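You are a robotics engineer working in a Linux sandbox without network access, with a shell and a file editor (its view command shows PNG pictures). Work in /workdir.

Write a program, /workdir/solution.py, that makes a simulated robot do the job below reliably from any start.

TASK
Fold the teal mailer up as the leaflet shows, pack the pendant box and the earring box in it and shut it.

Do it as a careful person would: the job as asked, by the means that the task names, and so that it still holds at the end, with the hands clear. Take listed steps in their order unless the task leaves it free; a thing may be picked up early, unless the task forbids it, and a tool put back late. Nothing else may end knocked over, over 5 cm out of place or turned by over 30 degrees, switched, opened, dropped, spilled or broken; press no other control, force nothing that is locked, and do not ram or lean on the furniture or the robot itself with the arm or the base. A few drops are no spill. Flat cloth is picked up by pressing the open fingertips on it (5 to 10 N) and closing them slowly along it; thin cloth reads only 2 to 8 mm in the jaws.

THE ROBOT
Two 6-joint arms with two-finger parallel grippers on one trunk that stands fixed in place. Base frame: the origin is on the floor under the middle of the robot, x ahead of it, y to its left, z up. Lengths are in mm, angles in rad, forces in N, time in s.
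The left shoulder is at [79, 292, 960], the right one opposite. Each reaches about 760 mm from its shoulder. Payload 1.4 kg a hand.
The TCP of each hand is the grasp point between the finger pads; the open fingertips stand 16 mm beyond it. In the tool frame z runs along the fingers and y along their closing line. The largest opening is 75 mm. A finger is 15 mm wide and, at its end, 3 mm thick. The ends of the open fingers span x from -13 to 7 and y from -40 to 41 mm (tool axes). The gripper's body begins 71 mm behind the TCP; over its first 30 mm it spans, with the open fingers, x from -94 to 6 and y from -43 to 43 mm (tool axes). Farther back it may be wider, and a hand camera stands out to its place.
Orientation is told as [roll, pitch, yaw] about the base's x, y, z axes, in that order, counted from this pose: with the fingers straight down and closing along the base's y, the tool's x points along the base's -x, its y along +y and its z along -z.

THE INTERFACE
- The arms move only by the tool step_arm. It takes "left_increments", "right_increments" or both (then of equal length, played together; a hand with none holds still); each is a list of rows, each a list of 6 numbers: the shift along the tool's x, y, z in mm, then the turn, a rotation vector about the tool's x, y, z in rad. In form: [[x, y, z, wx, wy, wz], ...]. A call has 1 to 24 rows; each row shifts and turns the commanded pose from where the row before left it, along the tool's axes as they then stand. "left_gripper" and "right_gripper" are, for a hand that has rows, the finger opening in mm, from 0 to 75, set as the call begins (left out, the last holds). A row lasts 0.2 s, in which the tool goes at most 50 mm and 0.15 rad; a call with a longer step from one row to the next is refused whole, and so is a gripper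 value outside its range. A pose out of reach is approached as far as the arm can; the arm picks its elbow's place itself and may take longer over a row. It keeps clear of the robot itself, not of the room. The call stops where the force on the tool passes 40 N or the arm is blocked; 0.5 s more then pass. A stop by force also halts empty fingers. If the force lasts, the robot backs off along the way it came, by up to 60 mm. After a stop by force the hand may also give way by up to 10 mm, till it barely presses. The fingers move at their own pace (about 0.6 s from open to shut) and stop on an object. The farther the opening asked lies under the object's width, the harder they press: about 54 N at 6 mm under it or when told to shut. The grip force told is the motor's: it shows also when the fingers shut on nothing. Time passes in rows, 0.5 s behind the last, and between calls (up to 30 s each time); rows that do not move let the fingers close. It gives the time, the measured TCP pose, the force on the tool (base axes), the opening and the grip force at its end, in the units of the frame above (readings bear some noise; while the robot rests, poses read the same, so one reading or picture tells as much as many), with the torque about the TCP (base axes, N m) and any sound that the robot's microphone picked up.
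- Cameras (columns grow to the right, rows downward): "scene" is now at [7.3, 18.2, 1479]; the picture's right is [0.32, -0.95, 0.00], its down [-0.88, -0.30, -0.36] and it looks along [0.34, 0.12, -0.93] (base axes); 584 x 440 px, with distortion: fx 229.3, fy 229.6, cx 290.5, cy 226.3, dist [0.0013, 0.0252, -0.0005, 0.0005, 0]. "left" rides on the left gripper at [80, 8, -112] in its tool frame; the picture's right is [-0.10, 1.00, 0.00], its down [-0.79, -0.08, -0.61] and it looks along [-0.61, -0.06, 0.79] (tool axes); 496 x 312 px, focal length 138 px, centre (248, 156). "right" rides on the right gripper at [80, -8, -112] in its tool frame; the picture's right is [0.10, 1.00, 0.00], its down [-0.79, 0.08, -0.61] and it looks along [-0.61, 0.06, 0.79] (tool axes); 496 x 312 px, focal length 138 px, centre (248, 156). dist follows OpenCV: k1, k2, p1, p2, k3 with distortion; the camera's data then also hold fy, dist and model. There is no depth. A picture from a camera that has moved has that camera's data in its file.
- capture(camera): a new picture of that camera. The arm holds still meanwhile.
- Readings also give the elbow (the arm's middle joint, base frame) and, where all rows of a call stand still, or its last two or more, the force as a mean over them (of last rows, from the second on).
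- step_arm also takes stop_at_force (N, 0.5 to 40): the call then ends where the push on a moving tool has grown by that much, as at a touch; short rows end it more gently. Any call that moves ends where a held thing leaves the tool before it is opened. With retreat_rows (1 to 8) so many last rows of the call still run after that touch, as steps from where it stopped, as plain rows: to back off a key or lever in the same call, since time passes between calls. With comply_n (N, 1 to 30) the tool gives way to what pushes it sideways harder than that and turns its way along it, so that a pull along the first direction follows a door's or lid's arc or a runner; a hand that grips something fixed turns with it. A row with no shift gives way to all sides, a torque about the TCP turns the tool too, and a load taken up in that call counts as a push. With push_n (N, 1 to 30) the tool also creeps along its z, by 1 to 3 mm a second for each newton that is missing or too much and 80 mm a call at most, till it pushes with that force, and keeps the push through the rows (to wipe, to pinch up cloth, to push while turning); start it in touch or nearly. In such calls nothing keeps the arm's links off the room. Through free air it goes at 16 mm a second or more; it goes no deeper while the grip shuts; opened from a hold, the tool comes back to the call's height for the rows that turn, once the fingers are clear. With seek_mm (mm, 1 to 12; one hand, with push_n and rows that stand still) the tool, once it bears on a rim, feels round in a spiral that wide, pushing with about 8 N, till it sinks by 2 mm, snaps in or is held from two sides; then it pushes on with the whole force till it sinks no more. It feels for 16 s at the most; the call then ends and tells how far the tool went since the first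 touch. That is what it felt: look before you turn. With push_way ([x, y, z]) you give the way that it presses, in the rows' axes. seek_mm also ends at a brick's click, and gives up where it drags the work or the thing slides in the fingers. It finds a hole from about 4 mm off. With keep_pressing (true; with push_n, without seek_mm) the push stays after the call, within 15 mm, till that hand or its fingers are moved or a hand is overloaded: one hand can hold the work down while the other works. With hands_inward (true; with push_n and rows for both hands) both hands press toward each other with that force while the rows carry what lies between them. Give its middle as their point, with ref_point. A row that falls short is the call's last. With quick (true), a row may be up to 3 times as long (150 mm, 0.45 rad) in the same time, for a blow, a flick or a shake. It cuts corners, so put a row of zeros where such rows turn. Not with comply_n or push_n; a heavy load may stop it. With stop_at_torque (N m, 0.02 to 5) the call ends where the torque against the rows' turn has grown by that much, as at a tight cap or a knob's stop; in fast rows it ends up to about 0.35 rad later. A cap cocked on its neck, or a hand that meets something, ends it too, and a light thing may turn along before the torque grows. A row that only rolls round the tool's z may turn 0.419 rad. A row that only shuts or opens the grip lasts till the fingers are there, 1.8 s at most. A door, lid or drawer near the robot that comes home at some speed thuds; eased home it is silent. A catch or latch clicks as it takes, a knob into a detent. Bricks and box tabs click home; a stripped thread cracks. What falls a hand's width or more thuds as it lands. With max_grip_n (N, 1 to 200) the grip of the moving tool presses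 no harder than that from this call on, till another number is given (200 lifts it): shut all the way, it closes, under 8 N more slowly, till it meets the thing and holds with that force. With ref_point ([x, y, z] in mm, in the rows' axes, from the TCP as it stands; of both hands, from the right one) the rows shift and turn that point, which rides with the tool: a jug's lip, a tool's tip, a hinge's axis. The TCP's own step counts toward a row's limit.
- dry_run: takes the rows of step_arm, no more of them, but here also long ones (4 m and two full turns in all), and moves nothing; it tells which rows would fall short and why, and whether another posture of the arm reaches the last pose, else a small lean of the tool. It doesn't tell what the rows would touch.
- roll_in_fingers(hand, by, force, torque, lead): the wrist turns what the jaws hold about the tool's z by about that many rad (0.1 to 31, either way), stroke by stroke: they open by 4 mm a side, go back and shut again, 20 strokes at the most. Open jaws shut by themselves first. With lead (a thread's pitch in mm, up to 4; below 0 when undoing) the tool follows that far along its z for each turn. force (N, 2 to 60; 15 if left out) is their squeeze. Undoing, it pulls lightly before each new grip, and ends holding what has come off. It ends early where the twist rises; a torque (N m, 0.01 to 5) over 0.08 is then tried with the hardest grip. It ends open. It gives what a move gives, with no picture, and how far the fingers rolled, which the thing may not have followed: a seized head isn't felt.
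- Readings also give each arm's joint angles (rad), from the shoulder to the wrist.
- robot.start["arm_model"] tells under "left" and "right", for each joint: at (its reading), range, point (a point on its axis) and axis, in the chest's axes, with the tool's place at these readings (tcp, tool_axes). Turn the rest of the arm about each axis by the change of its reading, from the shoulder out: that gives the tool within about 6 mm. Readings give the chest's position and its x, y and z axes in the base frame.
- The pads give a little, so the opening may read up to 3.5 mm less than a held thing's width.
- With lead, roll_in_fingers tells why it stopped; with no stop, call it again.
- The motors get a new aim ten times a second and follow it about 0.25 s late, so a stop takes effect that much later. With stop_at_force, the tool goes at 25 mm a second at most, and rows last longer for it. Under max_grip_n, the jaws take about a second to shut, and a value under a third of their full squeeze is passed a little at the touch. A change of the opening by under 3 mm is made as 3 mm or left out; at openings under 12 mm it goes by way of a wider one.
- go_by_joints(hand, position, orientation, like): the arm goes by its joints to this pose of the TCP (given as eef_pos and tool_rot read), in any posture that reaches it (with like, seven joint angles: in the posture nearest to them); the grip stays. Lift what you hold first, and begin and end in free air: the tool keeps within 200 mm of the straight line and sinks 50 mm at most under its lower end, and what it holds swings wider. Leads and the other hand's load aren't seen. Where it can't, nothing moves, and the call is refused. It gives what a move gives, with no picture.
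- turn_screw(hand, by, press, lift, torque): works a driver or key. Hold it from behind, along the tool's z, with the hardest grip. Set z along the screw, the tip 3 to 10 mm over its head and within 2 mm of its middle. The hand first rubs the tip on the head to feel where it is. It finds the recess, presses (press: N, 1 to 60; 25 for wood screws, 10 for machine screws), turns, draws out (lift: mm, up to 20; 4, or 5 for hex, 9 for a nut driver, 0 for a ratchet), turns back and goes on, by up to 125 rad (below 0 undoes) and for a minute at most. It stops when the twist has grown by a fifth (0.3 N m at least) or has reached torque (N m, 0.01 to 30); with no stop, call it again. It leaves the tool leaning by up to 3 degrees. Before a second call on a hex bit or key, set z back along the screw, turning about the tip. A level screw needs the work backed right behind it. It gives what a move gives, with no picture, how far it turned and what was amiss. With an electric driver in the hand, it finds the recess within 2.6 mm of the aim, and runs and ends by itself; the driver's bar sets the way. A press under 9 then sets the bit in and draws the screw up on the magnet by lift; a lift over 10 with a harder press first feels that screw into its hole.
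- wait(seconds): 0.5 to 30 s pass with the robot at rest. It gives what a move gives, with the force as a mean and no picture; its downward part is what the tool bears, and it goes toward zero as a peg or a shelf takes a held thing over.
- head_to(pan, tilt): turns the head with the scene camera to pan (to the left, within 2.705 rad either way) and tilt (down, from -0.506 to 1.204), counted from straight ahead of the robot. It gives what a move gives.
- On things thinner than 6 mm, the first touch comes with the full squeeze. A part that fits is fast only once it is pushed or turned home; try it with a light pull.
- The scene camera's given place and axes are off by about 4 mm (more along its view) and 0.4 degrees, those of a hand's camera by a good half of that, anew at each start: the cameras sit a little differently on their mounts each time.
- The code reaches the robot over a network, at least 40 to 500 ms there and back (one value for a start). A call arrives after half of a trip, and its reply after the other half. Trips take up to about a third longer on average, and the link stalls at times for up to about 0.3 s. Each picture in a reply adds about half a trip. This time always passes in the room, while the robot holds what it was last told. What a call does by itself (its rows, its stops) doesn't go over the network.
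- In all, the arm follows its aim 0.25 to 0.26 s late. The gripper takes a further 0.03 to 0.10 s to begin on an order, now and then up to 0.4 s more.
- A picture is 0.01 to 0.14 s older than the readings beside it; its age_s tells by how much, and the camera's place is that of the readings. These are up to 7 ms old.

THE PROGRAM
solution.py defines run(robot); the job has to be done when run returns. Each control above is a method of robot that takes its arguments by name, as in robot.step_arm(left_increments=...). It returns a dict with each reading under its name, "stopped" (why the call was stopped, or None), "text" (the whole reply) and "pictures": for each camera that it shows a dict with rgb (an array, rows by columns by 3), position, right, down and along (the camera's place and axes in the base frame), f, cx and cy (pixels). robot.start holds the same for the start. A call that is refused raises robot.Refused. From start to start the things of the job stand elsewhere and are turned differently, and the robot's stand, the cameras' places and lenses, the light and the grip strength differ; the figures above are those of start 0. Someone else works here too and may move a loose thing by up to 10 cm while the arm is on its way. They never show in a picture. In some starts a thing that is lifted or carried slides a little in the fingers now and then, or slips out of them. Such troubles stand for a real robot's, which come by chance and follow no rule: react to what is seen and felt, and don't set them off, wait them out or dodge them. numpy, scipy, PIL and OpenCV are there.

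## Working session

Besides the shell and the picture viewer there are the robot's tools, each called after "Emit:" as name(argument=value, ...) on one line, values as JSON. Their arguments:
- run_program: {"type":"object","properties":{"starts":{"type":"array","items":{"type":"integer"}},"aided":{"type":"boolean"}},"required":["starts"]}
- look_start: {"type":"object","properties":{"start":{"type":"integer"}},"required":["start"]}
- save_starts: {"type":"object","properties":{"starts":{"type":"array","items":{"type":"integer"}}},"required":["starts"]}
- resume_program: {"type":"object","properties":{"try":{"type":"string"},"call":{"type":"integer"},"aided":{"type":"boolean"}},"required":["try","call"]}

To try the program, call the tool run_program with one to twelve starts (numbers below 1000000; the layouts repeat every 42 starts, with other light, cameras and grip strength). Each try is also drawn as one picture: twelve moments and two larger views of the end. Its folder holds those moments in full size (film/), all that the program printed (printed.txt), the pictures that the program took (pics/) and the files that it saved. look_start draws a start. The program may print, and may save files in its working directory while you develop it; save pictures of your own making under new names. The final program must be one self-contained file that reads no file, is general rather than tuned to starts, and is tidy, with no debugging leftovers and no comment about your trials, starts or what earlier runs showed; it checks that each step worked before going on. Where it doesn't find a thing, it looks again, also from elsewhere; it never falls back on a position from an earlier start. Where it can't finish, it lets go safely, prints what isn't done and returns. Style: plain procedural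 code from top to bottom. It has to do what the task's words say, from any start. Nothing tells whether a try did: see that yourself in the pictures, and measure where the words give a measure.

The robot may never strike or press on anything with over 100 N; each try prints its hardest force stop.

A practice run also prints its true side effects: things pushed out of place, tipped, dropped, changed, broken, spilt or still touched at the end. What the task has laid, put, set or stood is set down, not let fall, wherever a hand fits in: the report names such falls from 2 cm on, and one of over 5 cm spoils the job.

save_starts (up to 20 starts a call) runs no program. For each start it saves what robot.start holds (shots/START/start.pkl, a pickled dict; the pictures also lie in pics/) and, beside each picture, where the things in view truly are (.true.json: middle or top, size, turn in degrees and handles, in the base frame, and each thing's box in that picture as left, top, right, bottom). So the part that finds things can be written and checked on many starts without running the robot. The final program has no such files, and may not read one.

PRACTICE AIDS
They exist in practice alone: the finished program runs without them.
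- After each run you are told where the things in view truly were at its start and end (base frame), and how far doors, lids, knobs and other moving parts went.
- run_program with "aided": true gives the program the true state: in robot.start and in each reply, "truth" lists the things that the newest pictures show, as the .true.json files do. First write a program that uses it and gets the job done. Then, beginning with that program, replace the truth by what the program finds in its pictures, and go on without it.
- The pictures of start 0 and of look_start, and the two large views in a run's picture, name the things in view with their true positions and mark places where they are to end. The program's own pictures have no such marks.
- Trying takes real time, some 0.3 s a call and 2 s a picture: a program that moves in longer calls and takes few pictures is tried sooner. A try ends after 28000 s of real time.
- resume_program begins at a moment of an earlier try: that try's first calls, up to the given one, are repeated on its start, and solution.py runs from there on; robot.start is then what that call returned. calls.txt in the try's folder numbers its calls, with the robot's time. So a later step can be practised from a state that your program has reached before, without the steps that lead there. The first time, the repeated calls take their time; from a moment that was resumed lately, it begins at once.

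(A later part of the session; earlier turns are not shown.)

```bash
cd /workdir; sed -n 317,430p ops.py; cat motion.py
```

```text
    felt = bed(hand, shift(*off[:2]) @ level @ arc[0], weight)
    slant = 57 * (felt[2, 1] - arc[0][2, 1]) * np.sign(outer[1])
    risen = apply(felt - level @ landing, outer)[2]
    arc = felt @ inv(arc[0]) @ arc
    for grip in EDGES[name][0] - 7 * ('inner' in name) + np.array([3.5, 0.4, -2.7]):
        move(hand, arc[0], bearing(arc[0], -0.7 * outer, down), grip=grip, max_grip_n=20, speed=3)
        if S['reply'][hand + '_grasp_force'] > 7:
            break
    widths = [S['reply'][hand + '_width'], S['reply'][hand + '_grasp_force']]
    loads = np.array([bearing(T, -outer, share * down + inward) for T, share in zip(arc, (1, 1, 1, 1, 0.9, 0.75, 0.6))])
    for part in (slice(1, 4), slice(4, 7)):
        move(hand, arc[part], loads[part], speed=6)
        widths += [S['reply'][hand + '_width'], S['reply'][hand + '_grasp_force']]
    debug('lever', hand, short(name), 'to%d level %.1f slant %.1f risen %.1f' % (bent[-1], level[2, 3], slant, risen), off @ mailer()[:3, :3], np.array(widths))
    move(hand, shift(0, 0, 5) @ arc[-1], grip=span + 1, max_grip_n=200, speed=12)
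    move(hand, shift(0, 0, 20) @ arc[-1] @ shift(0, 0, -25), speed=20)
    rest = max(set_after(bent[-1] - 4), bent[0])
    S['x'][SLOT[name]] += rest - bent[0]
    look(name, by=[hand])


# ---------------------------------------------------------------- bending creases by pushing
# A job tells the panel to push, the spots on the flat blank where to push it and where to pin the mailer meanwhile,
# the run of the creases' angles (the first is the one to be set) and the force that they take.

def spun(R, vectors):
    """Stances turned about the room's axes by rotation vectors in degrees."""
    turns = Rotation.from_rotvec(np.radians(vectors).reshape(-1, 3)).as_matrix().reshape(vectors.shape[:-1] + (3, 3))
    return pose(turns @ R[..., :3, :3], np.zeros(3))


def push_paths(job, figures):
    """Paths that lead the shut fingers against a panel's outer face through the job's shapes, from a place clear of it.
    Also gives how much nearer than their tips the fingers come to the panel farther back."""
    name, f = job['panel'], figures[:, None]
    frames = panel(name, shape(job['bends']))
    t = np.linspace(0, 1, len(frames))[:, None]
    spin = np.degrees(Rotation.from_matrix(frames[1:, :3, :3] @ np.swapaxes(frames[:-1, :3, :3], 1, 2)).as_rotvec())
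    spin = np.cumsum(np.vstack([np.zeros(3), spin]), 0)
    R = spun(stance(f[..., 0], f[..., 1], f[..., 2]), f[..., 3:4] * spin + f[..., 4:7] * t + f[..., 7:10] * 4 * t * (1 - t))
    spots = f[..., 10:12] + np.minimum(job.get('soon', 1) * t, 1) * job.get('inward', (0, 0))
    spots = apply(inv(FLAT[INDEX[name]]), np.concatenate([spots, 0 * spots[..., :1]], -1))
    local = inv(frames) @ pose(R, (frames @ shift(spots[..., 0], spots[..., 1]))[..., :3, 3])
    balls = hand_balls(0)[:42]
    centres = apply(local, balls[:, :3])
    outside = np.maximum(-depth_in(name, centres), 0) * (np.arange(len(balls)) >= 6) * (not job.get('wide'))
    depth = np.where(outside < balls[:, 3], centres[..., 2] + CARD + np.sqrt(np.maximum(balls[:, 3] ** 2 - outside ** 2, 0)), 0)
    paths = frames @ shift(0, 0, -depth.max(-1)) @ local
    entry = mailer()[:3, :3] @ job['entry'] if 'entry' in job else -12 * frames[0, :3, 2]
    paths = np.concatenate([shift(*entry) @ paths[:, :1], paths], 1)
    sunk = np.maximum(TABLE + 1 - 3 * paths[..., 2, 2] + lead(paths, [0, 0, -1]) - paths[..., 2, 3], 0)
    paths[..., 2, 3] += sunk
    return paths, np.maximum((depth - 0.1 * balls[:, 2]).max(-1) - depth[..., :6].max(-1), sunk[:, 1:])


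def push_forces(job):
    """The forces along a push: against the panel, and along it toward its crease."""
    frames = panel(job['panel'], shape(job['bends']))
    step = np.arange(len(frames))[:, None]
    normal, inward = (np.reshape(job.get(key, 0), (-1, 1)) for key in ('force', 'snug'))
    return normal * frames[:, :3, 2] * (step > 0) - inward * frames[:, :3, 0]


def plan_push(hand, job, beside=None, seed=None):
    """The best way for the shut fingers to do a job: its mark, its figures and its path through the job's shapes."""
    shapes = np.vstack([shape({'tilt': 0}), shape(job['bends'])])
    low, high = np.sort(job['spots'], 0)

    def judge(figures):
        paths, flank = push_paths(job, figures)
        cost = 0.6 * np.maximum(flank.max(1) - job.get('flank', 6), 0) + 0.01 * np.abs(figures[:, 4:10]).sum(1)
        cost += 0.03 * np.abs(figures[:, 10:] - (low + high) / 2).sum(1)
        if 'under' in job:
            back = -paths[:, 1, :3, 2] @ mailer()[:3, :3]
            cost += 0.6 * np.maximum(np.degrees(np.arctan2(back[:, 2], back[:, :2] @ unit(job['entry'][:2]))) - job['under'], 0)
            cost += 2 * np.maximum(lead(paths[:, 1], [0, 0, 1]) - 3.2, 0)
        return rate(hand, paths, 0, shapes, cost, beside, family(job['panel']))

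    figures, mark = search([-270, -270, 0, 0, *[-40] * 3, *[-20] * 3, *low], [180, 180, 88, 1, *[40] * 3, *[20] * 3, *high], judge, 2500, 12, seed)
    return mark, figures, push_paths(job, figures[None])[0][0, 1:]


def press(hand, make_job, figures):
    """Lead a panel through the job's shapes with the shut fingers. Gives the job, the path and the panel's normals."""
    path = push_paths(make_job(), figures[None])[0][0]
    approach(hand, np.vstack([shift(0, 0, max(TABLE + 15 - path[0, 2, 3], 0)) @ path[:1], path]), 0)
    look_again(hand)
    job = make_job()
    entry, *path = push_paths(job, figures[None])[0][0]
    path, normals, forces = np.array(path), panel(job['panel'], shape(job['bends']))[:, :3, 2], push_forces(job)
    debug('push', hand, described(path[0]), described(path[(len(path) - 1) // 2]), described(path[-1]))
    settle(hand, shift(0, 0, 3) @ entry)
    move(hand, [entry, path[0]], speed=7)
    entered = described(where(hand))
    held, weight = S['goal'][other(hand)]
    for steps in np.array_split(np.arange(len(path)), job.get('parts', 2)):
        braced = weight[:3] - forces[steps] * [0.8, 0.8, 0] * (other(hand) in S['hold'])
        drive({hand: aim_along(hand, path[steps], forces[steps]), other(hand): aim_along(other(hand), [held] * len(steps), braced)},
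              speed=job.get('speed', 10))
        entered += described(where(hand))
        if 'parts' in job: peek(hand, job['panel'])
    for force in job.get('stamp', ()):
        move(hand, path[-1], force * normals[-1], speed=6, rest=3)
    debug('   got', entered, S['reply'][hand + '_force'])
    peek(hand, next(iter(job['bends'])))
    return job, path, normals, (held, weight)


def push(hand, make_job, figures):
    """Overbend a crease, and let it come back to rest."""
    job, path, normals, holding = press(hand, make_job, figures)
    crease, bent = next(iter(job['bends'].items()))
    rest = max(set_after(min(bent[-1], 156)), angle(crease))
    pause(1)
from model import *


# ---------------------------------------------------------------- moving

STIFFNESS = np.array([400, 400, 400, 10, 10, 10.0])
FRICTION = np.array([0.12, 0.22, 0.22, 0.55, 0.7, 0.55])  # degrees by which a moving joint trails its aim
RANDOM = np.random.default_rng(0)


class Trouble(Exception):
    """A step that could not be done."""


def note(reply):
    S['reply'] = reply
    S['clicked'] = S.get('clicked') or 'heard: click' in reply['text']
    S['q'] = {hand: inverse(hand, reading(reply, hand)) for hand in HANDS}
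    return reply


def where(hand):
    return tip_pose(hand, S['q'][hand])


def sag(hand, q, load):
    """How far the soft joints have to be aimed past q for the hand to exert a load: force (N) and torque (N mm)."""
    J = jacobian(hand, q, apply(forward(hand, q), [0, 0, TIP]))
    return np.degrees(J @ load / 1000 / STIFFNESS)


def bearing(T, point, force):
    """The load of a force that acts at a point of the hand."""
    return np.r_[force, np.cross(T[:3, :3] @ point, force)]


def drive(paths, speed=40, rest=0, grip=None, **options):
    """Play joint paths, one for each hand in paths, at so many mm a row."""
    paths = {hand: np.vstack([S['aim'][hand], path]) for hand, path in paths.items()}
    count = max(len(path) for path in paths.values())
    paths = {hand: path[np.minimum(np.arange(count), len(path) - 1)] for hand, path in paths.items()}
    fine = np.linspace(0, count - 1, 12 * (count - 1) + 1)
    need = np.zeros(len(fine) - 1)
    speed = np.interp(fine[1:], np.arange(1, count), np.resize(speed, count - 1))

    def at(path, t):
        return np.stack([np.interp(t, np.arange(count), path[:, j]) for j in range(6)], 1)

    for hand, path in paths.items():
        q = at(path, fine)
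        T = forward(hand, q)
        step = inv(T[:-1]) @ T[1:]
        spin = Rotation.from_matrix(step[:, :3, :3]).magnitude()
        need = np.max([need, np.linalg.norm(step[:, :3, 3], axis=1) / speed, spin / np.minimum(0.115, speed / 150),
                       np.abs(np.diff(q, axis=0)).max(1) / 10], 0)
    clock = np.r_[0, np.cumsum(need + 1e-6)]
    t = np.interp(np.linspace(0, clock[-1], int(clock[-1]) + 2), clock, fine)
    t = np.r_[t, [count - 1] * rest]
    aims = {hand: at(path, t) for hand, path in paths.items()}
    for hand in paths if grip is not None else ():
        options[hand + '_gripper'] = S['opening'][hand] = float(grip)
    sent = {hand: [S['sent'][hand]] for hand in paths}
    for hand, q in aims.items():
        for aim, step in zip(q[1:], np.diff(q, axis=0)):
            S['trail'][hand] = np.clip(S['trail'][hand] + 3 * step, -FRICTION, FRICTION)
            sent[hand].append(aim + S['trail'][hand] + S['bias'][hand])
    for first in range(0, len(t) - 1, 24):
        for hand, q in sent.items():
            T = forward(hand, np.array(q[first:first + 25]))
            options[hand + '_increments'] = [untwist(step).tolist() for step in inv(T[:-1]) @ T[1:]]
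            S['aim'][hand], S['sent'][hand] = aims[hand][first:first + 25][-1], q[first:first + 25][-1]
        reply = note(S['robot'].step_arm(**options))
        short = re.search(r'(?:as far as the arm can:|stopped in) row (\d+)', reply['text'])
        if reply['stopped'] or short:
            row = first + (int(short[1]) if short else 1)
            rest = {hand: aims[hand][min(row, len(t) - 1):] if hand in aims else S['aim'][hand] for hand in HANDS}
            for hand in HANDS if reply['stopped'] else aims:
                S['lost'].add(hand)
                S['aim'][hand] = S['sent'][hand] = S['q'][hand] if reply['stopped'] else sent[hand][row - 1]
            debug('stopped:', reply['stopped'], [l for l in reply['text'].split('\n') if 'reach' in l], reply['left_force'], reply['right_force'])
            if 'held thing' in str(reply['stopped']) and not S['load']:
                return drive(rest, speed.min())
            S['goal'].update({hand: (where(hand), np.zeros(6)) for hand in HANDS})
            raise Trouble('a hand met something' if reply['stopped'] else 'a pose was out of reach')


def recall(hand):
    """After a stop, tell a hand in free air anew where it is."""
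    if hand in S['lost']:
        T = forward(hand, S['q'][hand])
        S['aim'][hand] = S['sent'][hand] = S['q'][hand]
        S['goal'][hand] = where(hand), np.zeros(6)
        note(S['robot'].go_by_joints(hand=hand, position=T[:3, 3].tolist(),
                                     orientation=Rotation.from_matrix((T @ DOWN)[:3, :3]).as_euler('xyz').tolist()))
        S['lost'].remove(hand)


def between(A, B, count):
    spin = untwist(inv(A) @ B)[3:]
    return np.array([pose(A @ twist([0, 0, 0, *spin * t]), A[:3, 3] + t * (B - A)[:3, 3]) for t in np.linspace(0, 1, count + 1)[1:]])


def aim_along(hand, poses, forces=None):
    """Joint aims that take the fingertips straight through these poses, pressing with these forces."""
    poses = np.reshape(poses, (-1, 4, 4))
    loads = np.zeros((len(poses), 6))
    if forces is not None:
        loads[:, :np.shape(forces)[-1]] = forces
    last, last_force = S['goal'][hand]
    path = []
    for T, force in zip(poses, loads):
        for k, P in enumerate(between(last, T, 4)):
            q = joints_for(hand, P)
            path.append(np.clip(q + sag(hand, q, last_force + (force - last_force) * (k + 1) / 4), LOW + [1, 1, -12, 1, 1, 1], HIGH - 1))
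        last, last_force = T, force
    S['goal'][hand] = last, last_force


def move(hand, poses, forces=None, **options):
    drive({hand: aim_along(hand, poses, forces)}, **options)


def settle(hand, goal, within=1.5, tries=2, **options):
    """Go to a pose in free air and learn what the joints fall short by."""
    move(hand, goal, speed=20, **options)
    for _ in range(tries):
        if np.linalg.norm((goal - where(hand))[:3, 3]) > within:
            S['bias'][hand] = np.clip(S['bias'][hand] + 0.6 * (S['aim'][hand] - S['q'][hand]), -2 * FRICTION - 0.2, 2 * FRICTION + 0.2)
            move(hand, goal)


def route(hand, goal, opening):
    """A joint path to goal that keeps clear of everything: two trees are grown from its ends till they meet."""
    ends = np.clip([joints_for(hand, S['goal'][hand][0]), goal], LOW + 1, HIGH - 1)
    tips = tip_pose(hand, ends)

    def free(q):
        return np.minimum(room(hand, q[:, None], opening), arm_gap(hand, q, S['q'][other(hand)]))

    def line(a, b):
        return np.linspace(a, b, int(np.abs(b - a).max() / 1.5) + 3)[1:]

    def reach(a, b):
        """The part of the straight way from a to b that is clear, and whether that is all of it."""
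        path = line(a, b)
        for first in range(0, len(path), 12):
            q = path[first:first + 12]
            gone = np.linalg.norm(tip_pose(hand, q)[:, None, :3, 3] - tips[:, :3, 3], axis=2)
            clear = free(q) > np.minimum((start_room - 2 + 0.15 * gone).min(1), 22)
            if not clear.all():
                return path[:max(first + clear.argmin() - 1, 0)], False
        return path, True

    def branch(tree, node):
        return branch(tree, tree[node][1]) + [tree[node][0]] if node else [tree[0][0]]

    start_room = free(ends)
    if start_room[1] < -8:
        raise Trouble('no room for the %s hand at its goal' % hand)
    trees = [[(q, 0)] for q in ends]
    for attempt in range(1200):
        side = attempt % 2
        tree, far = trees[side], trees[1 - side]
        node = RANDOM.integers(len(tree))
        if attempt < 2:
            target = tree[0][0]
        elif RANDOM.random() < 0.7:
            T = tip_pose(hand, tree[node][0])
            target = joints_for(hand, shift(*RANDOM.normal([0, 0, 50], 45)) @ T @ shift(0, 0, -RANDOM.uniform(0, 80)))
        else:
            target = tree[node][0] + RANDOM.normal(0, 25, 6)
        grown = reach(tree[node][0], np.clip(target, LOW, HIGH))[0]
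        if len(grown):
            tree.append((grown[-1], node))
            nearest = np.argmin([np.abs(q - grown[-1]).max() for q, _ in far])
            if reach(grown[-1], far[nearest][0])[1]:
                way = branch(tree, len(tree) - 1) + branch(far, nearest)[::-1]
                way = way[::-1] if side else way
                break
    else:
        raise Trouble('no free way for the %s hand' % hand)
    path = np.vstack([way[0]] + [line(a, b) for a, b in zip(way, way[1:])])
    for _ in range(40 * (attempt > 1)):
        i, j = sorted(RANDOM.integers(len(path), size=2))
        if j > i + 4 and reach(path[i], path[j])[1]:
            path = np.vstack([path[:i + 1], line(path[i], path[j]), path[j + 1:]])
    return path


def travel(hand, goal, grip=None):
    opening = S['opening'][hand] if grip is None else grip
    recall(hand)
    S['x'][ARM[hand] + 15:ARM[hand] + 21] = 0
    path = route(hand, joints_for(hand, goal), opening)
    S['goal'][hand] = goal, np.zeros(6)
    drive({hand: path}, speed=np.clip(0.7 * room(hand, path[:, None], opening), 10, 40), grip=grip)


def stance(yaw, toward=0.0, lean=0.0):
    """A hand pointing down, its back toward yaw, its wrist leaning by lean toward that direction."""
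    return turn(2, toward) @ turn(1, lean) @ turn(2, np.subtract(yaw, toward)) @ DOWN


def stances(count, lean=60):
    return stance(RANDOM.uniform(-180, 180, count), RANDOM.uniform(-180, 180, count), lean * np.sqrt(RANDOM.uniform(0, 1, count)))


def rate(hand, paths, opening, shapes=None, cost=0.0, beside=None, touching=NAMES, smooth=True):
    """Marks for candidate paths (N, K, 4, 4): free room in mm, less their cost. beside holds the other arm's joints meanwhile."""
    q = joints_for(hand, paths)
    inside = np.minimum(q - LOW, HIGH - q).min((1, 2))
    cost = cost + smooth * np.maximum(np.abs(np.diff(q, axis=1)).max((1, 2), initial=0) - 60, 0) + 0.15 * np.maximum(56 - q[..., 2].min(1), 0)
    low = np.minimum(apply(paths, [[-87, -35, -98], [-87, 35, -98], [92, 0, -132]])[..., 2].min((1, 2)) - TABLE - 25, 0)
    good = np.argsort(0.2 * cost - np.minimum(2.5 * inside, 8) - low)[:450]
    parts = np.array_split(good, len(good) // 40 + 1)
    free = np.concatenate([room(hand, q[part], opening, shapes, touching) for part in parts])
    marks = np.full(len(paths), -9999.0)
    marks[good] = np.minimum(free, 14) + 0.03 * np.minimum(inside[good], 25) - cost[good] + 2 * np.minimum(free - 5, 0)
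    if beside is not None:
        gap = np.concatenate([arm_gap(hand, q[part], beside).min(-1) for part in parts])
        marks[good] += 0.2 * np.minimum(gap - 35, 0) + 2 * np.minimum(gap - 12, 0)
    return marks


def search(low, high, judge, count=1500, rounds=8, seed=None):
    """The best figures between low and high, and their mark: good ones that differ are varied in the next round."""
    width = np.subtract(high, low) + 1e-9
    figures = RANDOM.uniform(low, high, (count, len(low)))
    if seed is not None:
        figures[0] = seed
    for k in range(rounds):
        marks = judge(figures)
        best = []
        for n in np.argsort(-marks):
            if len(best) < 14 and all(np.abs((figures[n] - figures[best]) / width).max(1) > 0.3 * max(1 - 1.6 * k / rounds, 0)):
                best.append(n)
        parents = figures[np.resize(best, 140)]
        spread = 0.1 * 0.15 ** (k / rounds) * width * (RANDOM.random(parents.shape) < 0.6)
        figures, mark = np.clip(np.vstack([figures[best], parents + RANDOM.normal(0, 1, spread.shape) * spread]), low, high), marks[best[0]]
    return figures[0], mark
```

```bash
cd /workdir; cat dev.py v.sh w.sh embed.py b.sh; ./v.sh 081_start2 0 1192 190 | tail -62
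```

```text
from main import *
import sys, pickle, os, time
np.set_printoptions(precision=1, suppress=True, linewidth=200)
FAKE = os.environ.get('FAKE')
def debug(*a): print('%6.1f' % S['reply']['clock'], *[round(x, 1) if isinstance(x, float) else x for x in a])
def described(T):
    T = inv(mailer()) @ T; u = -T[:3, 2]; lean = np.degrees(np.arccos(np.clip(u[2], -1, 1))); to = np.degrees(np.arctan2(u[1], u[0]))
    R = turn(2, to) @ turn(1, -lean) @ turn(2, -to) @ T
    return '(%.0f %.0f %.0f|y%.0f l%.0f>%.0f)' % (*T[:3, 3], np.degrees(np.arctan2(-R[1, 0], -R[0, 0])), lean, to)
def short(n): return ''.join(w[0] for w in n.split())
def changes():
    "what has truly changed since it was last told"
    out = []
    for n in NAMES[1:]:
        t = S['true'].get('teal mailer ' + n)
        if t and abs(t['now'] - S['told'].get(n, 0)) >= 1.5: S['told'][n] = t['now']; out.append('%s %.0f' % (short(n), t['now']))
    m = S['true'].get('teal mailer')
    if m:
        p = np.array([*m['centre'], m['yaw'], m['tilt']])
        if np.abs(p - S['told'].get('at', 0)).max() >= 2: S['told']['at'] = p; out.append('at %d,%d,%d,%d t%d' % tuple(p))
    return ' '.join(out)
def report(loose):
    if FAKE or not S['true']: return
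    bad = ['%s %.0f(%.0f)' % (short(n), angle(n), S['fresh']['teal mailer ' + n]['now']) for n in NAMES[1:] if 'teal mailer ' + n in S['fresh'] and abs(angle(n) - S['fresh']['teal mailer ' + n]['now']) > 4]
    m = S['true'].get('teal mailer'); c = changes()
    d = S['x'][:3] - [*m['centre'][:2], m['yaw']] if m else S['x'][:3] * 0
    moved = np.abs(d - S.get('offset', 99)).max() > 2.5
    if moved: S['offset'] = d
    if bad or c or moved or S['matched'].sum() < .65 * S['seen'].sum(): debug('  look %d/%d' % (S['matched'].sum(), S['seen'].sum()), c, 'off %s' % d if moved else '', 'WRONG ' + ' '.join(bad) if bad else '')
    S['log'].append(dict(tag='estimate', loose=loose, x=S['x'].copy(), P=S['P'].copy()))
    for n in NAMES[1:] if S.get('cheat') else ():
        t = S['fresh'].get('teal mailer ' + n)
        if t and abs(angle(n) - t['now']) > 6: S['x'][SLOT[n]] = t['now']
    S['fresh'] = {}
def true_things():
    T = S['true']
    for n, key in (('order board', 'board'), ('mailer leaflet', 'leaflet'), ('pendant box', 'pendant box'), ('earring box', 'earring box')):
        if n in T: S['things'][key] = shift(*T[n]['centre']) @ turn(2, T[n]['yaw']), np.array(T[n]['size']) / 2
    if 'mailer leaflet' in T:
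        t = T['mailer leaflet']
        S['things']['leaflet'] = shift(*t['centre']) @ turn(2, t['yaw']) @ turn(0, 54) @ shift(0, 0, -58), np.array([210, 164, 60.])
    if 'order board' not in T and 'pendant box' in T and 'earring box' in T and 'board' not in S['things']:
        a, b = np.array(T['pendant box']['centre']), np.array(T['earring box']['centre'])
        S['things']['board'] = shift(*(a + b)[:2] / 2, 746) @ turn(2, np.degrees(np.arctan2(*(a - b)[1::-1]))), np.array([100, 60, 6.])
def peek(hand, name, tell=True):
    if FAKE: S['true'].setdefault('teal mailer ' + name, {'now': 0})
    if FAKE or not S['true']: return
    S['fresh'] = {}; S['robot'].capture(camera=hand)
    if 'teal mailer ' + name not in S['fresh']: S['robot'].capture(camera='scene')
    if 'teal mailer ' + name not in S['fresh']: S['robot'].capture(camera=other(hand))
    c = tell and changes()
    if c: print('         peek', c)
    S['fresh'] = {}
class Counted:
    def __init__(s, r): s.r = r
    def __getattr__(s, k):
        v = getattr(s.r, k)
        if k in ('start', 'Refused'): return v
        def call(**a):
            S['calls'] += 1
            r = v(**a)
            if FAKE: return r
            with open('texts.txt', 'a') as f: print('##', S['calls'], k, {n: len(x) if 'increm' in n else x for n, x in a.items()}, '\n' + r['text'], file=f)
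            for l in r['text'].split('\n'):
                if any(w in l.lower() for w in ('click', 'sound', 'thud')): debug('SOUND', l)
            if k == 'capture':
                new = {t['name']: t for t in r.get('truth') or []}; S['true'].update(new); S['fresh'].update(new)
                S['log'].append(dict(tag='pic', cam=a['camera'], pic=r['pictures'][a['camera']], truth=r.get('truth'), q=dict(S['q']), x=S['x'].copy(), seat=dict(S['seat']), r={k: v for k, v in S['reply'].items() if k != 'pictures'}))
            return r
        return call
def item_truth(name):
    t = S['fresh'].get(name)
    return t and (t['centre'], t['yaw'], t['tilt'])
if FAKE:
    def look(*loose, by=None, otherwise=None): pass
    def survey():
        m = S['true']['teal mailer']; S['x'][:3] = *m['centre'][:2], m['yaw']; true_things(); S['surveyed'] = True
        import pickle; c = pickle.load(open('/workdir/corners.pkl', 'rb'))[int(FAKE) % 42]
        corner = lying_at(np.array(c), 0); S['edge'] = np.r_[corner[:2, 1], corner[:2, 1] @ c[:2]]; S['things']['wall'] = corner @ shift(300), np.array([300, 2000, 2000])
    def spotted(views, name, near, reach): return True
    def find_board(*a): pass
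    def pictures(*a): return []
begin0, stage0, run0 = begin, stage, run
def begin(robot):
    if not FAKE: sys.stdout = open('out.txt', 'w', buffering=1)
    if 'STATE' in globals(): return resume(robot)
    begin0(Counted(robot))
    S.update(calls=0, log=[], told={}, fresh={}, passed=set())
    S['true'] = {t['name']: t for t in robot.start.get('truth') or []}
def checkpoint(name=''):
    "the state, to be embedded for resume_program"
    state = {k: v for k, v in S.items() if k not in ('robot', 'log')}
    state['reply'] = {k: v for k, v in S['reply'].items() if k not in ('pictures', 'truth')}
    if not FAKE: pickle.dump(state, open('state_%d.pkl' % S['calls'], 'wb'))
    debug('==', S['calls'], name)
DEPTH, COUNT = [0], {}
def stage(what, done, step, tries, enough=None):
    def marked():
        checkpoint(what); step()
    top = DEPTH[0] == 0
    if top:
        COUNT[what] = COUNT.get(what, 0) + 1
        key = what + (str(COUNT[what]) if COUNT[what] > 1 else '')
        if key in S['passed'] or what == 'flatten the left lid wing' and 'flatten the lid wing' in S['passed']: return
    DEPTH[0] += 1
    try: stage0(what, done, marked, tries, enough)
    finally: DEPTH[0] -= 1
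    if top: S['passed'].add(key)
def resume(robot):
    import base64
    def fits(entry):
        st = robot.start
        if 'left_eef_pos' in st: return abs(st['clock'] - entry[0])
        return min(abs(p['f'] - entry[1][n][0]) + abs(p['cx'] - entry[1][n][1]) + abs(p['cy'] - entry[1][n][2]) for n, p in st['pictures'].items())
    entry = STATE[0] if FAKE or len(STATE) == 1 else min(STATE, key=fits)
    S.update(pickle.loads(base64.b64decode(entry[2])), robot=Counted(robot), log=[])
    print('resumed at', S['calls'], S['reply']['clock'], list(robot.start)[:4])
    if 'latched' not in S:
        S['latched'] = {side for side in HANDS if 'roll the %s wall' % side in S['passed']}
        S['passed'].discard('fold the left lid wing2')
        if 'roll the left wall' in S['passed']: S['passed'].add('fold the left lid wing')
    if FAKE:
        robot.G = globals(); robot.T = {h: forward(h, S['sent'][h]) for h in HANDS}; robot.w = dict(S['opening']); note(robot.reply())
    elif 'left_eef_pos' in robot.start: note(robot.start)
def run(robot):
    t = time.time()
    try: run0(robot)
    except Exception:
        import traceback; traceback.print_exc(file=sys.stdout)
    if S['true'] and not FAKE: S['told'] = {}; look()
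    debug('END real %d cpu %d' % (time.time() - t, time.process_time()))
    if not FAKE: pickle.dump(S['log'], open('log.pkl', 'wb'))
#!/bin/bash
# v.sh run from to [width]: log between two clock times, without the chatter
awk -v a=$2 -v b=$3 '{t=($1+0>0)?$1+0:t} t>=a && t<=b' runs/$1/out.txt | grep -v -E "${X:-SOUND|squeezed|seating|shutting|room}" | sed -E 's/ +/ /g; s/^ ([0-9]+)\.[0-9]/\1/' | cut -c1-${4:-170}
#!/bin/bash
# like v.sh, without plain looks
./v.sh $1 $2 $3 400 | sed -E 's/ WRONG.*//; s/ off \[[^]]*\]//; s/ look [0-9]+\/[0-9]+/ L/' | grep -v -E '^[0-9]+ L *$' | grep -v -E "${Y:- got | push | pin (left|right) }" | sed -E 's/^[0-9]+ (plan|L) /\1 /; s/ work//' | cut -c1-${4:-150} | awk '/==/{printf "\n"} {printf "%s | ", $0} END {print ""}'
"embed.py RUN call [RUN call ...] -> state.py"
import sys,base64,glob,pickle,json
out=[]
for run,call in zip(sys.argv[1::2],sys.argv[2::2]):
    r=glob.glob('/workdir/runs/%s*'%run.zfill(3))[0] if not glob.glob('/workdir/runs/'+run) else '/workdir/runs/'+run
    b=open('%s/state_%s.pkl'%(r,call),'rb').read(); s=pickle.loads(b)
    cams={}
    for n in ('scene','left','right'):
        j=json.load(open(sorted(glob.glob('%s/pics/*_%s.json'%(r,n)))[0])); cams[n]=(j['f'],j['cx'],j['cy'])
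    out.append((s['reply']['clock'],cams,base64.b64encode(b)))
    print(r.split('/')[-1],'call',s['calls'],cams['scene'])
open('/workdir/state.py','w').write('STATE = %r\n'%out)
#!/bin/bash
cd /workdir; ./mk.sh kin.py model.py motion.py vision.py things.py ops.py pack.py main.py dev.py "$@"
929 got (-52 64 160|y127 l88>-147) (-55 69 158|y128 l88>-145) [-4.4, 0.4, 2.5] 2.7 15.6
 peek l -11 tf 99 at 444,65,742,-79 t0
934 look 130/211 l -1 tf 53 at 442,66,742,-78 t1 off [-1. -0.8 0.8] WRONG lwt 81(86) liw 99(93)
934 == 532 fold the left lid wing
934 plan left left lid wing work 10, same pin
944 look 73/101 WRONG lwt 81(86) liw 99(93)
944 push left (-115 67 119|y86 l73>173) (-100 23 118|y115 l68>-170) (-50 48 121|y135 l64>-143)
953 got (-115 66 120|y87 l73>173)(-102 22 118|y114 l68>-170)(-54 56 120|y135 l64>-141) [2.3, 2.9, -0.8]
 peek fw 91 bw 91 l 6 tf 52 llw 34 at 435,61,746,-77 t5
959 look 137/216 l 2 llw 16 at 434,63,745,-76 t4 off [-0.8 -3.8 -0.3] WRONG lwt 81(86) liw 99(93)
959 == 548 fold the left lid wing
959 plan left left lid wing work 14, same pin
972 look 63/94 fw 89 llw 12 WRONG lwt 81(86) liw 99(93) llw 17(12)
972 push left (-115 42 120|y1 l63>167) (-92 13 115|y27 l64>-169) (-52 41 121|y74 l73>-138)
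982 got (-115 42 119|y2 l63>166)(-92 8 112|y26 l64>-171)(-54 42 117|y73 l72>-137) [-2.1, 1.3, 1.9]
 peek fw 86 bw 89 l -5 llw 150 at 436,61,742,-79 t0
988 look 137/217 l -1 llw 84 at 440,61,742,-78 t0 WRONG lfe 90(-63) lwt 81(86) liw 99(93) llw 88(84)
988 == 565 fold the right lid wing
988 plan right right lid wing work 8 pin 9
1010.2 look 115/173 off [ 2.3 -1.7 -0.4] WRONG lfe 90(-63) lwt 81(86) liw 99(93)
1015.7 clamp left (-46 -51 37|y-1 l33>-176) [-2.5, 0.2, 0.6] 2.7 35.5
1024.0 look 116/133 at 444,62,742,-78 t0 WRONG lfe 90(-64) lwt 81(86) liw 99(93)
1024.0 push right (118 67 113|y81 l88>-9) (100 21 113|y72 l77>-19) (50 47 116|y55 l73>-38)
1033.2 got (120 68 109|y80 l88>-9)(104 25 111|y73 l77>-20)(62 58 113|y53 l73>-42) [2.1, -2.6, 1.3]
 peek fw 89 bw 91 l 4 lfe -67 rlw 45 at 435,70,742,-74 t0
1038.5 look 178/268 l 2 lfe -68 llw 81 rlw 26 at 435,61,743,-79 t2 WRONG lfe 90(-68) lwt 81(86) liw 99(93)
1038.5 == 590 fold the right lid wing
1038.5 plan right right lid wing work 14 pin -7
1038.5 plan right right lid wing work 13 pin -5
1038.5 plan right right lid wing work 14 pin -27
1038.5 plan right right lid wing work 14 pin -10
1038.5 plan right right lid wing work 14 pin -9
1038.5 plan right right lid wing work 11 pin 5
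1038.5 plan right right lid wing work 14 pin -11
1038.5 plan right right lid wing work 14 pin -9
1038.5 plan right right lid wing work 14 pin -6
1038.5 plan right right lid wing work 14 pin -1
1038.5 plan right right lid wing work 14 pin -16
1038.5 plan right right lid wing work 9 pin 1
1038.5 slide [420. 45. -66.] [428.5 52.5 -72.8] 79.8 -7.5 -6.7
1083.6 look 51/60 rlw 22 at 433,60,741,-81 t0 WRONG lfe 90(-68) lwt 81(86)
1091.8 pin right (96 22 65|y0 l13>1) [-2.8, -2.9, 10.1] dz -1.0 roll -0.2
1094.8 look 74/89 WRONG lfe 90(-68) lwt 81(86)
1102.4 pin left (-100 -7 58|y1 l40>177) [-7.5, 9.3, 17.3] dz -7.5 roll -2.4
1103.9 look 56/69 bw 89 tf 54 llw 84 rlw 8 at 429,56,744,-77 t2 WRONG lfe 90(-68) lwt 81(86) rlw 24(8)
1108.9 stopped: stopped in row 10 (right hand): the force on the tool passed its limit at 48 N (the readings are from after the stop); the commanded pose is now the measured one [] [-1.6, 0.
While trying to fold the right lid wing: a hand met something.
1112.5 look 85/101 bw 91 l 9 rwt 78 rlw 21 at 424,58,743,-74 t1 WRONG lfe 90(-68) lwt 81(86)
1129.5 look 262/319 l 1 at 396,64,741,-83 t0 WRONG l 5(1) tf 49(53) lfe 90(-68) lwt 81(86) liw 99(93)
1129.5 == 632 fold the right lid wing
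1129.5 plan right right lid wing work 14 pin -9
1129.5 plan right right lid wing work 14 pin -11
1129.5 plan right right lid wing work 14 pin -21
1129.5 plan right right lid wing work 14 pin -10
1129.5 plan right right lid wing work 13 pin 2
1129.5 plan right right lid wing work 8 pin 7
1129.5 slide [420. 45. -66.] [410.2 53.7 -74.5] 80.1 0.7 -6.8
1168.7 look 96/126 WRONG l 5(1) tf 49(53) lwt 81(86) liw 99(93)
1176.7 pin right (97 -21 60|y-1 l19>1) [-1.7, -1.6, 11.3] dz -5.5 roll -0.5
1179.9 look 74/97 rlw 17 WRONG l 5(0) tf 49(53) lfe 90(-68) lwt 81(86) rlw 22(17)
1188.0 pin left (-95 11 65|y0 l45>180) [-4.5, 0.3, 16.1] dz -1.0 roll -0.3
1189.6 look 92/136 lfe -72 at 409,60,741,-75 t0 WRONG lfe 90(-72) lwt 81(86) rlw 22(17)
```

View /workdir/runs/081_start2/film.png

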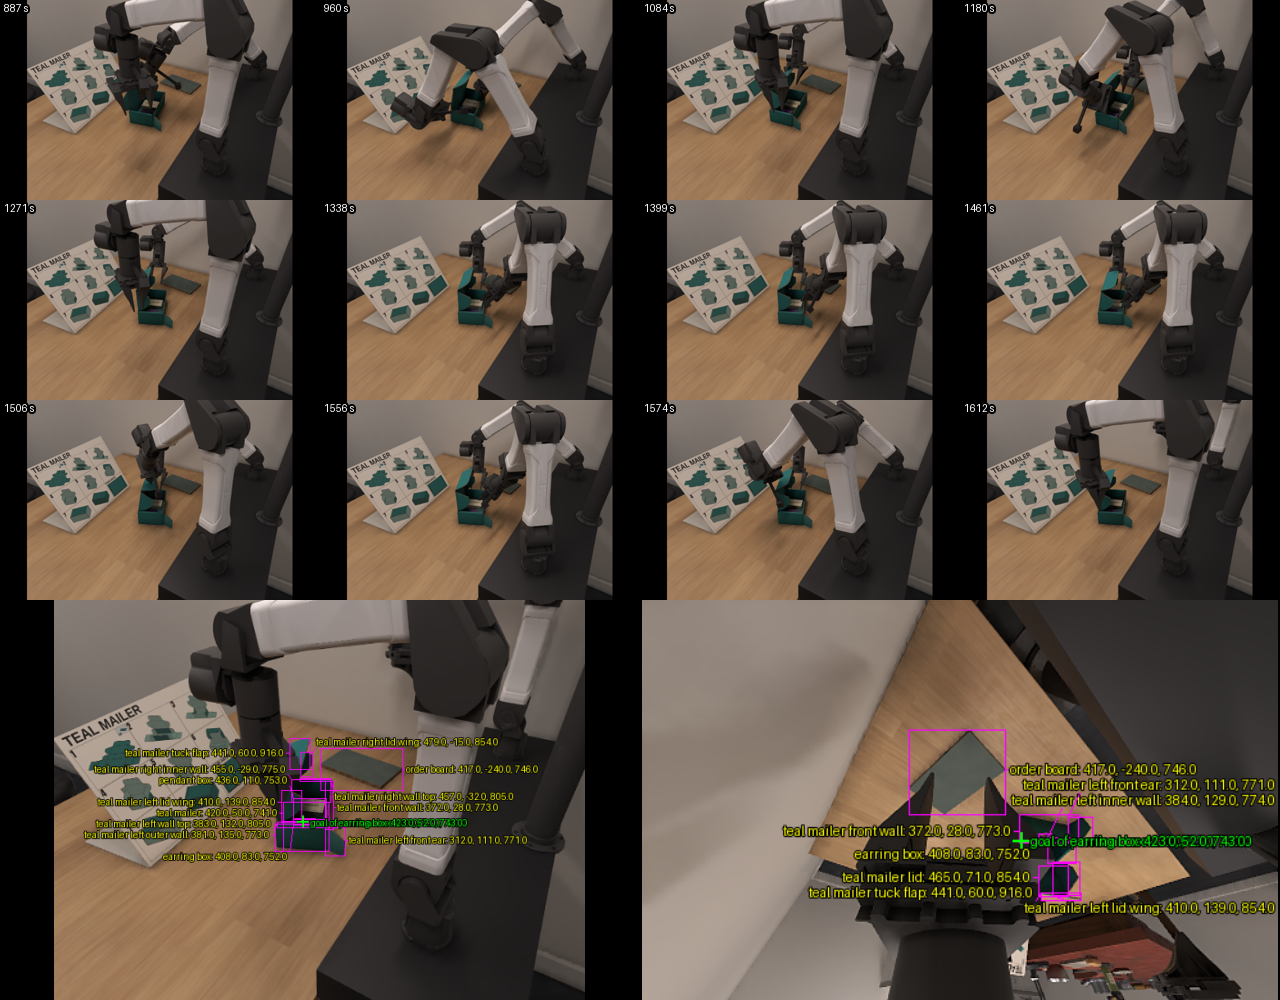

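```bash
cd /workdir; awk '/shutting the lid/,0' old/ops_080.py; grep -n -A12 "def shut_mailer" old/main_080.py
```

```text
# ---------------------------------------------------------------- shutting the lid

# Step by step: the angles of lid and tuck flap, then how far along and how far off the flap and the lid the two fingertips are.
SHUT = np.array([[0, 0, 36, 14, 140, 42], [0, 0, 36, 2, 132, 34], [13, 63, 36, 0, 112, 28], [17, 85, 36, 0, 92, 21], [24, 101, 35, 0, 73, 1],
                 [36, 115, 35, 0, 72, 0], [50, 121, 34, 0, 72, 0], [65, 116, 33, 0, 72, 0], [74, 106, 20, 9, 70, 0], [82, 98, 9, 13, 68, 0],
                 [91, 90, -4, 14, 66, 0]])


def shut_paths(job, figures):
    """The open fingers come down astride the crease of the tuck flap: one bends the flap in, the other presses the lid.
    Also gives the openings."""
    way, pitch, late, x, roll = figures.T[:, :, None]
    early = np.clip((7 - np.arange(len(SHUT))) / 3, 0, 1)
    front, rear = ((inv(mailer()) @ panel(name, shape(job['bends'])) @ shift(SHUT[:, k], 0, -CARD - SHUT[:, k + 1]))[:, :3, 3]
                   for k, name in ((2, 'tuck flap'), (4, 'lid')))
    opening = np.linalg.norm(rear - front, axis=1)
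    roll = np.degrees(np.arcsin((rear - front)[:, 2] / opening)) + roll * (np.arange(len(SHUT)) < 4)
    R = turn(0, roll) @ turn(1, late + (pitch - late) * early) @ stance(90 + 90 * np.sign(way))
    middle = front + R[..., :3, 1] * -np.sign(way)[..., None] * opening[:, None] / 2 + x[..., None] * [1, 0, 0]
    middle[..., 2] += 6 * np.abs(R[..., 2, 0])
    return mailer() @ pose(R, middle), opening


def plan_shut(hand, job, beside=None, seed=None):
    shapes = shape(job['bends'])

    def judge(figures):
        (paths, opening), cost = shut_paths(job, figures), 0.05 * np.abs(figures[:, 1:] - [0, 0, 0, 4]).sum(1)
        return np.min([rate(hand, paths[:, part], opening[part[0]], shapes[part], cost, beside, ['lid', 'tuck flap', 'front wall'])
                       for part in ([0, 1, 2, 3], [4, 5, 6, 7], [8, 9, 10])], 0)

    figures, mark = search([-1, -50, -50, -30, 0], [1, 50, 50, 30, 20], judge, 300, 6, seed)
    return mark, figures, shut_paths(job, figures[None])[0][0]


def shut(hand, make_job, figures):
    """Lead the tuck flap in behind the front wall and press the lid home."""
    approach(hand, shut_paths(make_job(), figures[None])[0][0], 62)
    look_again(hand)
    job = make_job()
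    (path,), openings = shut_paths(job, figures[None])
    debug('shut', hand, figures)
    settle(hand, path[0])
    along = -panel('lid', shape(job['bends']))[:, :3, 0]
    for T, row, opening, way, bend, press in zip(path[1:], SHUT[1:], openings[1:], along[1:], [0, 1.5, 2.5, 2.7, 2.7, 2.7, 2.2, 0, 0, 0], [0, 0, 0, 0, 1, 1, 1, 4, 4.5, 7]):
        force = bend * way - [0, 0, press]
        drive({hand: aim_along(hand, T, force), other(hand): aim_along(other(hand), S['goal'][other(hand)][0], force * [-0.7, -0.7, 0])}, speed=6, **{hand + '_gripper': float(opening)})
        S['opening'][hand] = opening
        debug('shutting', row[:2], S['reply'][hand + '_width'], described(where(hand)), described(T), S['reply'][hand + '_force'], described(where(other(hand))))
        peek(hand, 'tuck flap')
    move(hand, shift(0, 0, 30) @ path[-1], speed=8)
    S['x'][:22] = shape({'lid': 90, 'tuck flap': 90})
    look(otherwise={'lid': 50, 'tuck flap': 50})


def shut_job():
    bends = {name: np.r_[np.maximum(SHUT[:7, k], angle(name)), SHUT[7:, k]] for k, name in enumerate(('lid', 'tuck flap'))}
    return dict(how=(plan_shut, shut), panel='tuck flap', bends=bends, pins=[PROP])
201:def shut_mailer():
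202-    for side in ('right', 'left'):
203-        set_crease(side + ' lid wing', 80, lambda: work(side, lambda: wing_job(side), TRAY_PLACE), 5, 72)
204-    S['working'] = ['lid', 'tuck flap']
205-    stage('shut the lid', lambda: angle('lid') > 85, shut_lid, 8)
206-
207-
208-def run(robot):
209-    begin(robot)
210-    try:
211-        S['working'] = []
212-        stage('find the mailer and the boxes', lambda: S.get('surveyed'), survey, 3)
213-        fold_tray()
```

```bash
cd /workdir; cat model.py
```

```text
from kin import *


# ---------------------------------------------------------------- the mailer
# Mailer frame: origin on the table under the middle of the base, x to the right, y toward the lid.

def blank():
    """Each panel: parent, a point of its crease, its outward direction and its outline, all as it lies flat."""
    def both(half):
        return half + [(-x, y) for x, y in half[::-1]]

    panels = {
        'base': (None, (0, 0), 0, both([(93.3, -51.5), (93.3, 51.5)])),
        'front wall': ('base', (0, -51.5), -90, both([(90, -114), (90, -51.5)])),
        'back wall': ('base', (0, 51.5), 90, both([(90, 51.5), (90, 114.4)])),
        'lid': ('back wall', (0, 114.4), 90, both([(82, 114.4), (82, 214)])),
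        'tuck flap': ('lid', (0, 214), 90, both([(77, 214), (77, 252), (72, 265), (59, 270)]))}
    ear = [(90, 54), (137, 54), (137, 97.5), (112, 112), (90, 112)]
    for side, s in (('left ', -1), ('right ', 1)):
        for name, parent, point, outline in (
                ('front ear', 'front wall', (90, -83), [(x, -y) for x, y in ear[::-1]]),
                ('back ear', 'back wall', (90, 83), ear),
                ('outer wall', 'base', (93.3, 0), [(93.3, -52), (156.3, -52), (156.3, 52), (93.3, 52)]),
                ('wall top', side + 'outer wall', (156.3, 0), [(156.3, -48.5), (163.3, -48.5), (163.3, 48.5), (156.3, 48.5)]),
                ('inner wall', side + 'wall top', (163.3, 0), [(163.3, -48.5), (224, -45.5), (224, 45.5), (163.3, 48.5)]),
                ('lid wing', 'lid', (82, 165), [(82, 115.5), (100, 122), (120, 138), (136, 159), (136, 186), (82, 205)])):
            panels[side + name] = (parent, (s * point[0], point[1]), 90 - 90 * s, [(s * x, y) for x, y in outline[::s]])
    return panels


BLANK = blank()
NAMES = list(BLANK)
INDEX = {name: i for i, name in enumerate(NAMES)}
PARENT = [INDEX.get(BLANK[name][0], -1) for name in NAMES]
FLAT = np.array([shift(*BLANK[name][1]) @ turn(2, BLANK[name][2]) for name in NAMES])
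OUTLINE = [apply(inv(FLAT[i]), [(x, y, 0) for x, y in BLANK[name][3]])[:, :2] for i, name in enumerate(NAMES)]
CARD = 1.5


def borders(outline):
    """The lines round a convex outline as (nx, ny, c), positive outside, padded to eight."""
    d = unit(np.roll(outline, -1, 0) - outline)
    n = np.c_[d[:, 1], -d[:, 0]]
    return np.resize(np.c_[n, -(n * outline).sum(1)], (8, 3))


BORDER = np.array([borders(outline) for outline in OUTLINE])

# The estimate S['x']: the mailer's place, its creases, how it is raised off the table,
# for each arm the joints' offsets, a shift, the camera's seat and the joints' passing play, and the scene camera's seat.
SLOT = {name: i for i, name in enumerate(['x', 'y', 'yaw'] + NAMES[1:] + ['lift', 'tilt', 'roll'])}
ARM = {'left': 22, 'right': 43, 'scene': 64}
SIZE = 70


def angle(name):
    return S['x'][SLOT[name]]


def shape(changes=None):
    """The mailer as estimated, with some figures changed; lists of figures give a run of shapes."""
    values = np.broadcast_arrays(0, *(changes or {}).values())
    x = S['x'][:22] + np.zeros(values[0].shape + (1,))
    for name, value in zip(changes or {}, values[1:]):
        x[..., SLOT[name]] = value
    return x


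def mailer(x=None):
    x = S['x'] if x is None else x
    return shift(x[..., 0], x[..., 1], TABLE) @ turn(2, x[..., 2])


def panels(x):
    """Frames of all panels: x outward from the crease, y along it, z the way it folds."""
    x = np.asarray(x)
    lift, tilt, roll = np.moveaxis(x[..., 19:22], -1, 0)
    frames = [mailer(x) @ shift(0, 51.5, CARD + lift) @ turn(0, -tilt) @ turn(1, roll) @ shift(0, -51.5)]
    for i in range(1, len(NAMES)):
        frames.append(frames[PARENT[i]] @ inv(FLAT[PARENT[i]]) @ FLAT[i] @ turn(1, -x[..., 2 + i]))
    return np.stack(frames, -3)


def panel(name, x=None):
    return panels(shape() if x is None else x)[..., INDEX[name], :, :]


def depth_in(name, points):
    """How far points of a panel's plane lie inside its outline."""
    return -(points[..., :2] @ BORDER[INDEX[name], :, :2].T + BORDER[INDEX[name], :, 2]).max(-1)


def inland(points):
    """How far points lie inside the table's front edge."""
    return points[..., :2] @ S['edge'][:2] - S['edge'][2]


RIM = [np.vstack([np.linspace(a, b, int(np.linalg.norm(b - a) / 18) + 1, endpoint=False) for a, b in zip(outline, np.roll(outline, -1, 0))])
       for outline in OUTLINE]


def box_distance(points, frame, half):
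    d = np.abs(apply(inv(frame), points.reshape(-1, 3))) - half
    return (np.linalg.norm(np.maximum(d, 0), axis=1) + np.minimum(d.max(1), 0)).reshape(points.shape[:-1])


def plate_distance(points):
    return np.hypot(np.maximum(points[..., 0] - 172, 0), np.maximum(np.abs(points[..., 2] - 865) - 42, 0))


def card_points(frames):
    return np.concatenate([apply(frames[..., i, :, :], np.c_[rim, 0 * rim[:, 0]]) for i, rim in enumerate(RIM)], -2)


def card_room(shapes):
    """Free room round the mailer in each of these shapes; its base has to stay on the table."""
    points = card_points(panels(shapes))
    free = np.minimum(plate_distance(points).min(-1), inland(points[..., :len(RIM[0]), :]).min(-1))
    for frame, half in S['things'].values():
        free = np.minimum(free, box_distance(points, frame, half).min(-1))
    return free


def card_distance(frames, points):
    """Distance of points (..., K, n, 3) from each panel of the K shapes: (..., K, panel, n)."""
    local = apply(inv(frames).astype(np.float32), points[..., None, :, :]).astype(np.float32)
    outside = (local[..., :2] @ np.swapaxes(BORDER[..., :2], 1, 2).astype(np.float32) + BORDER[:, None, :, 2].astype(np.float32)).max(-1)
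    return np.hypot(np.maximum(outside, 0), local[..., 2]) - CARD


# ---------------------------------------------------------------- shapes of the robot
# Hand poses below are those of the fingertips' end, with the tool's axes.

TIP = 16.0
ARM_BALLS = np.array([
    [1, 0, 0, 264, 50], [2, 0, 0, 60, 40], [2, -18, 0, 118, 36], [2, -40, 0, 182, 38], [2, -60, 0, 245, 42],
    [2, -60, 16, 250, 42], [2, -60, -16, 250, 42], [3, 0, 0, 74, 34], [3, -38, 0, 74, 40], [3, 20, 0, 74, 40],
    [3, -35, 0, 35, 38], [4, 0, 0, 0, 34], [4, 0, 0, 35, 32]])


def hand_balls(opening):
    """Balls (x, y, z, radius) that fill the hand."""
    balls = []
    for h, width, count in ((1.5, 12, 3), (7, 17, 3), (13, 22, 3), (20, 28, 3), (28, 34, 3), (38, 41, 3), (50, 50, 3), (62, 60, 3), (74, 80, 4)):
        r = 1.25 + 0.115 * h
        for x in np.linspace(6 - r, 6 - width + r, count):
            balls += [(x, s * (opening / 2 + r), -h, r) for s in (-1, 1)]
    balls += [(x, y, -98, 15) for x in (-8, -32, -56, -80) for y in (-29, 0, 29)]
    return np.array(balls + [(-44, 0, -130, 32), (10, 0, -135, 12), (45, 0, -138, 12), (92, 0, -132, 24)])


def calibrated(hand, q, x=None):
    """True link frames for joint readings q."""
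    c = (S['x'] if x is None else x)[..., ARM[hand]:]
    return shift(*c[..., 6:9].T)[..., None, :, :] @ links(hand, q + c[..., :6] + c[..., 15:21])


def tip_pose(hand, q):
    return calibrated(hand, q)[..., 5, :, :] @ shift(0, 0, TIP)


def joints_for(hand, T):
    c = S['x'][ARM[hand]:]
    return inverse(hand, shift(*-c[6:9]) @ T @ shift(0, 0, -TIP)) - c[:6] - c[15:21]


def body(hand, q, opening, frames=calibrated):
    """Centres (..., n, 3) and radii of the balls of arm and hand, and how far each lies behind the fingertips."""
    F = frames(hand, q)
    G = F[..., ARM_BALLS[:, 0], :, :]
    arm = (G[..., :3, :3] @ ARM_BALLS[:, 1:4, None])[..., 0] + G[..., :3, 3]
    balls = np.vstack([hand_balls(opening), *S['load'].get(hand, [])])
    centres = np.concatenate([arm, apply(F[..., 5, :, :] @ shift(0, 0, TIP), balls[:, :3])], -2)
    return centres, np.r_[ARM_BALLS[:, 4], balls[:, 3]], np.r_[np.full(len(ARM_BALLS), 200), -balls[:, 2]]


def room(hand, q, opening, shapes=None, touching=()):
    """Least free room (mm) along joint paths (..., K, 6); the fingertips may be nearer to the panels that they are to touch."""
    centres, radii, behind = body(hand, q, opening)
    near = np.maximum(0, 16 - 0.3 * behind) * bool(touching)
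    slack = 0.3 * near - radii
    free = centres[..., 2] - TABLE + near - radii
    frames = panels(np.atleast_2d(shape() if shapes is None else shapes))
    free = np.minimum(free, (card_distance(frames, centres) + 0.7 * np.outer([name in touching for name in NAMES], near)).min(-2) + slack)
    for frame, half in S['things'].values():
        free = np.minimum(free, box_distance(centres, frame, half) + slack)
    free = np.minimum(free, np.where(np.arange(len(radii)) > 3, plate_distance(centres) - radii - 12, 99))
    limits = 2.5 * np.minimum(q - LOW, HIGH - q).min(-1)
    return np.minimum(free.min(-1), limits).min(-1)


def arm_gap(hand, q, other_q):
    """Free room between the two arms, less a margin for the robot's own guard."""
    def coarse(hand, q):
        centres, radii, behind = body(hand, q, S['opening'][hand], links)
        keep = (behind > 70) | (np.arange(len(behind)) % 5 == 0)
        return centres[..., keep, :], radii[keep]

    (a, ra), (b, rb) = coarse(hand, q), coarse(other(hand), other_q)
    d = (a * a).sum(-1)[..., :, None] + (b * b).sum(-1)[..., None, :] - 2 * a @ np.swapaxes(b, -1, -2)
    return (np.sqrt(np.maximum(d, 0)) - ra[:, None] - rb).min((-1, -2)) - 25


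def other(hand):
    return 'left' if hand == 'right' else 'right'
```

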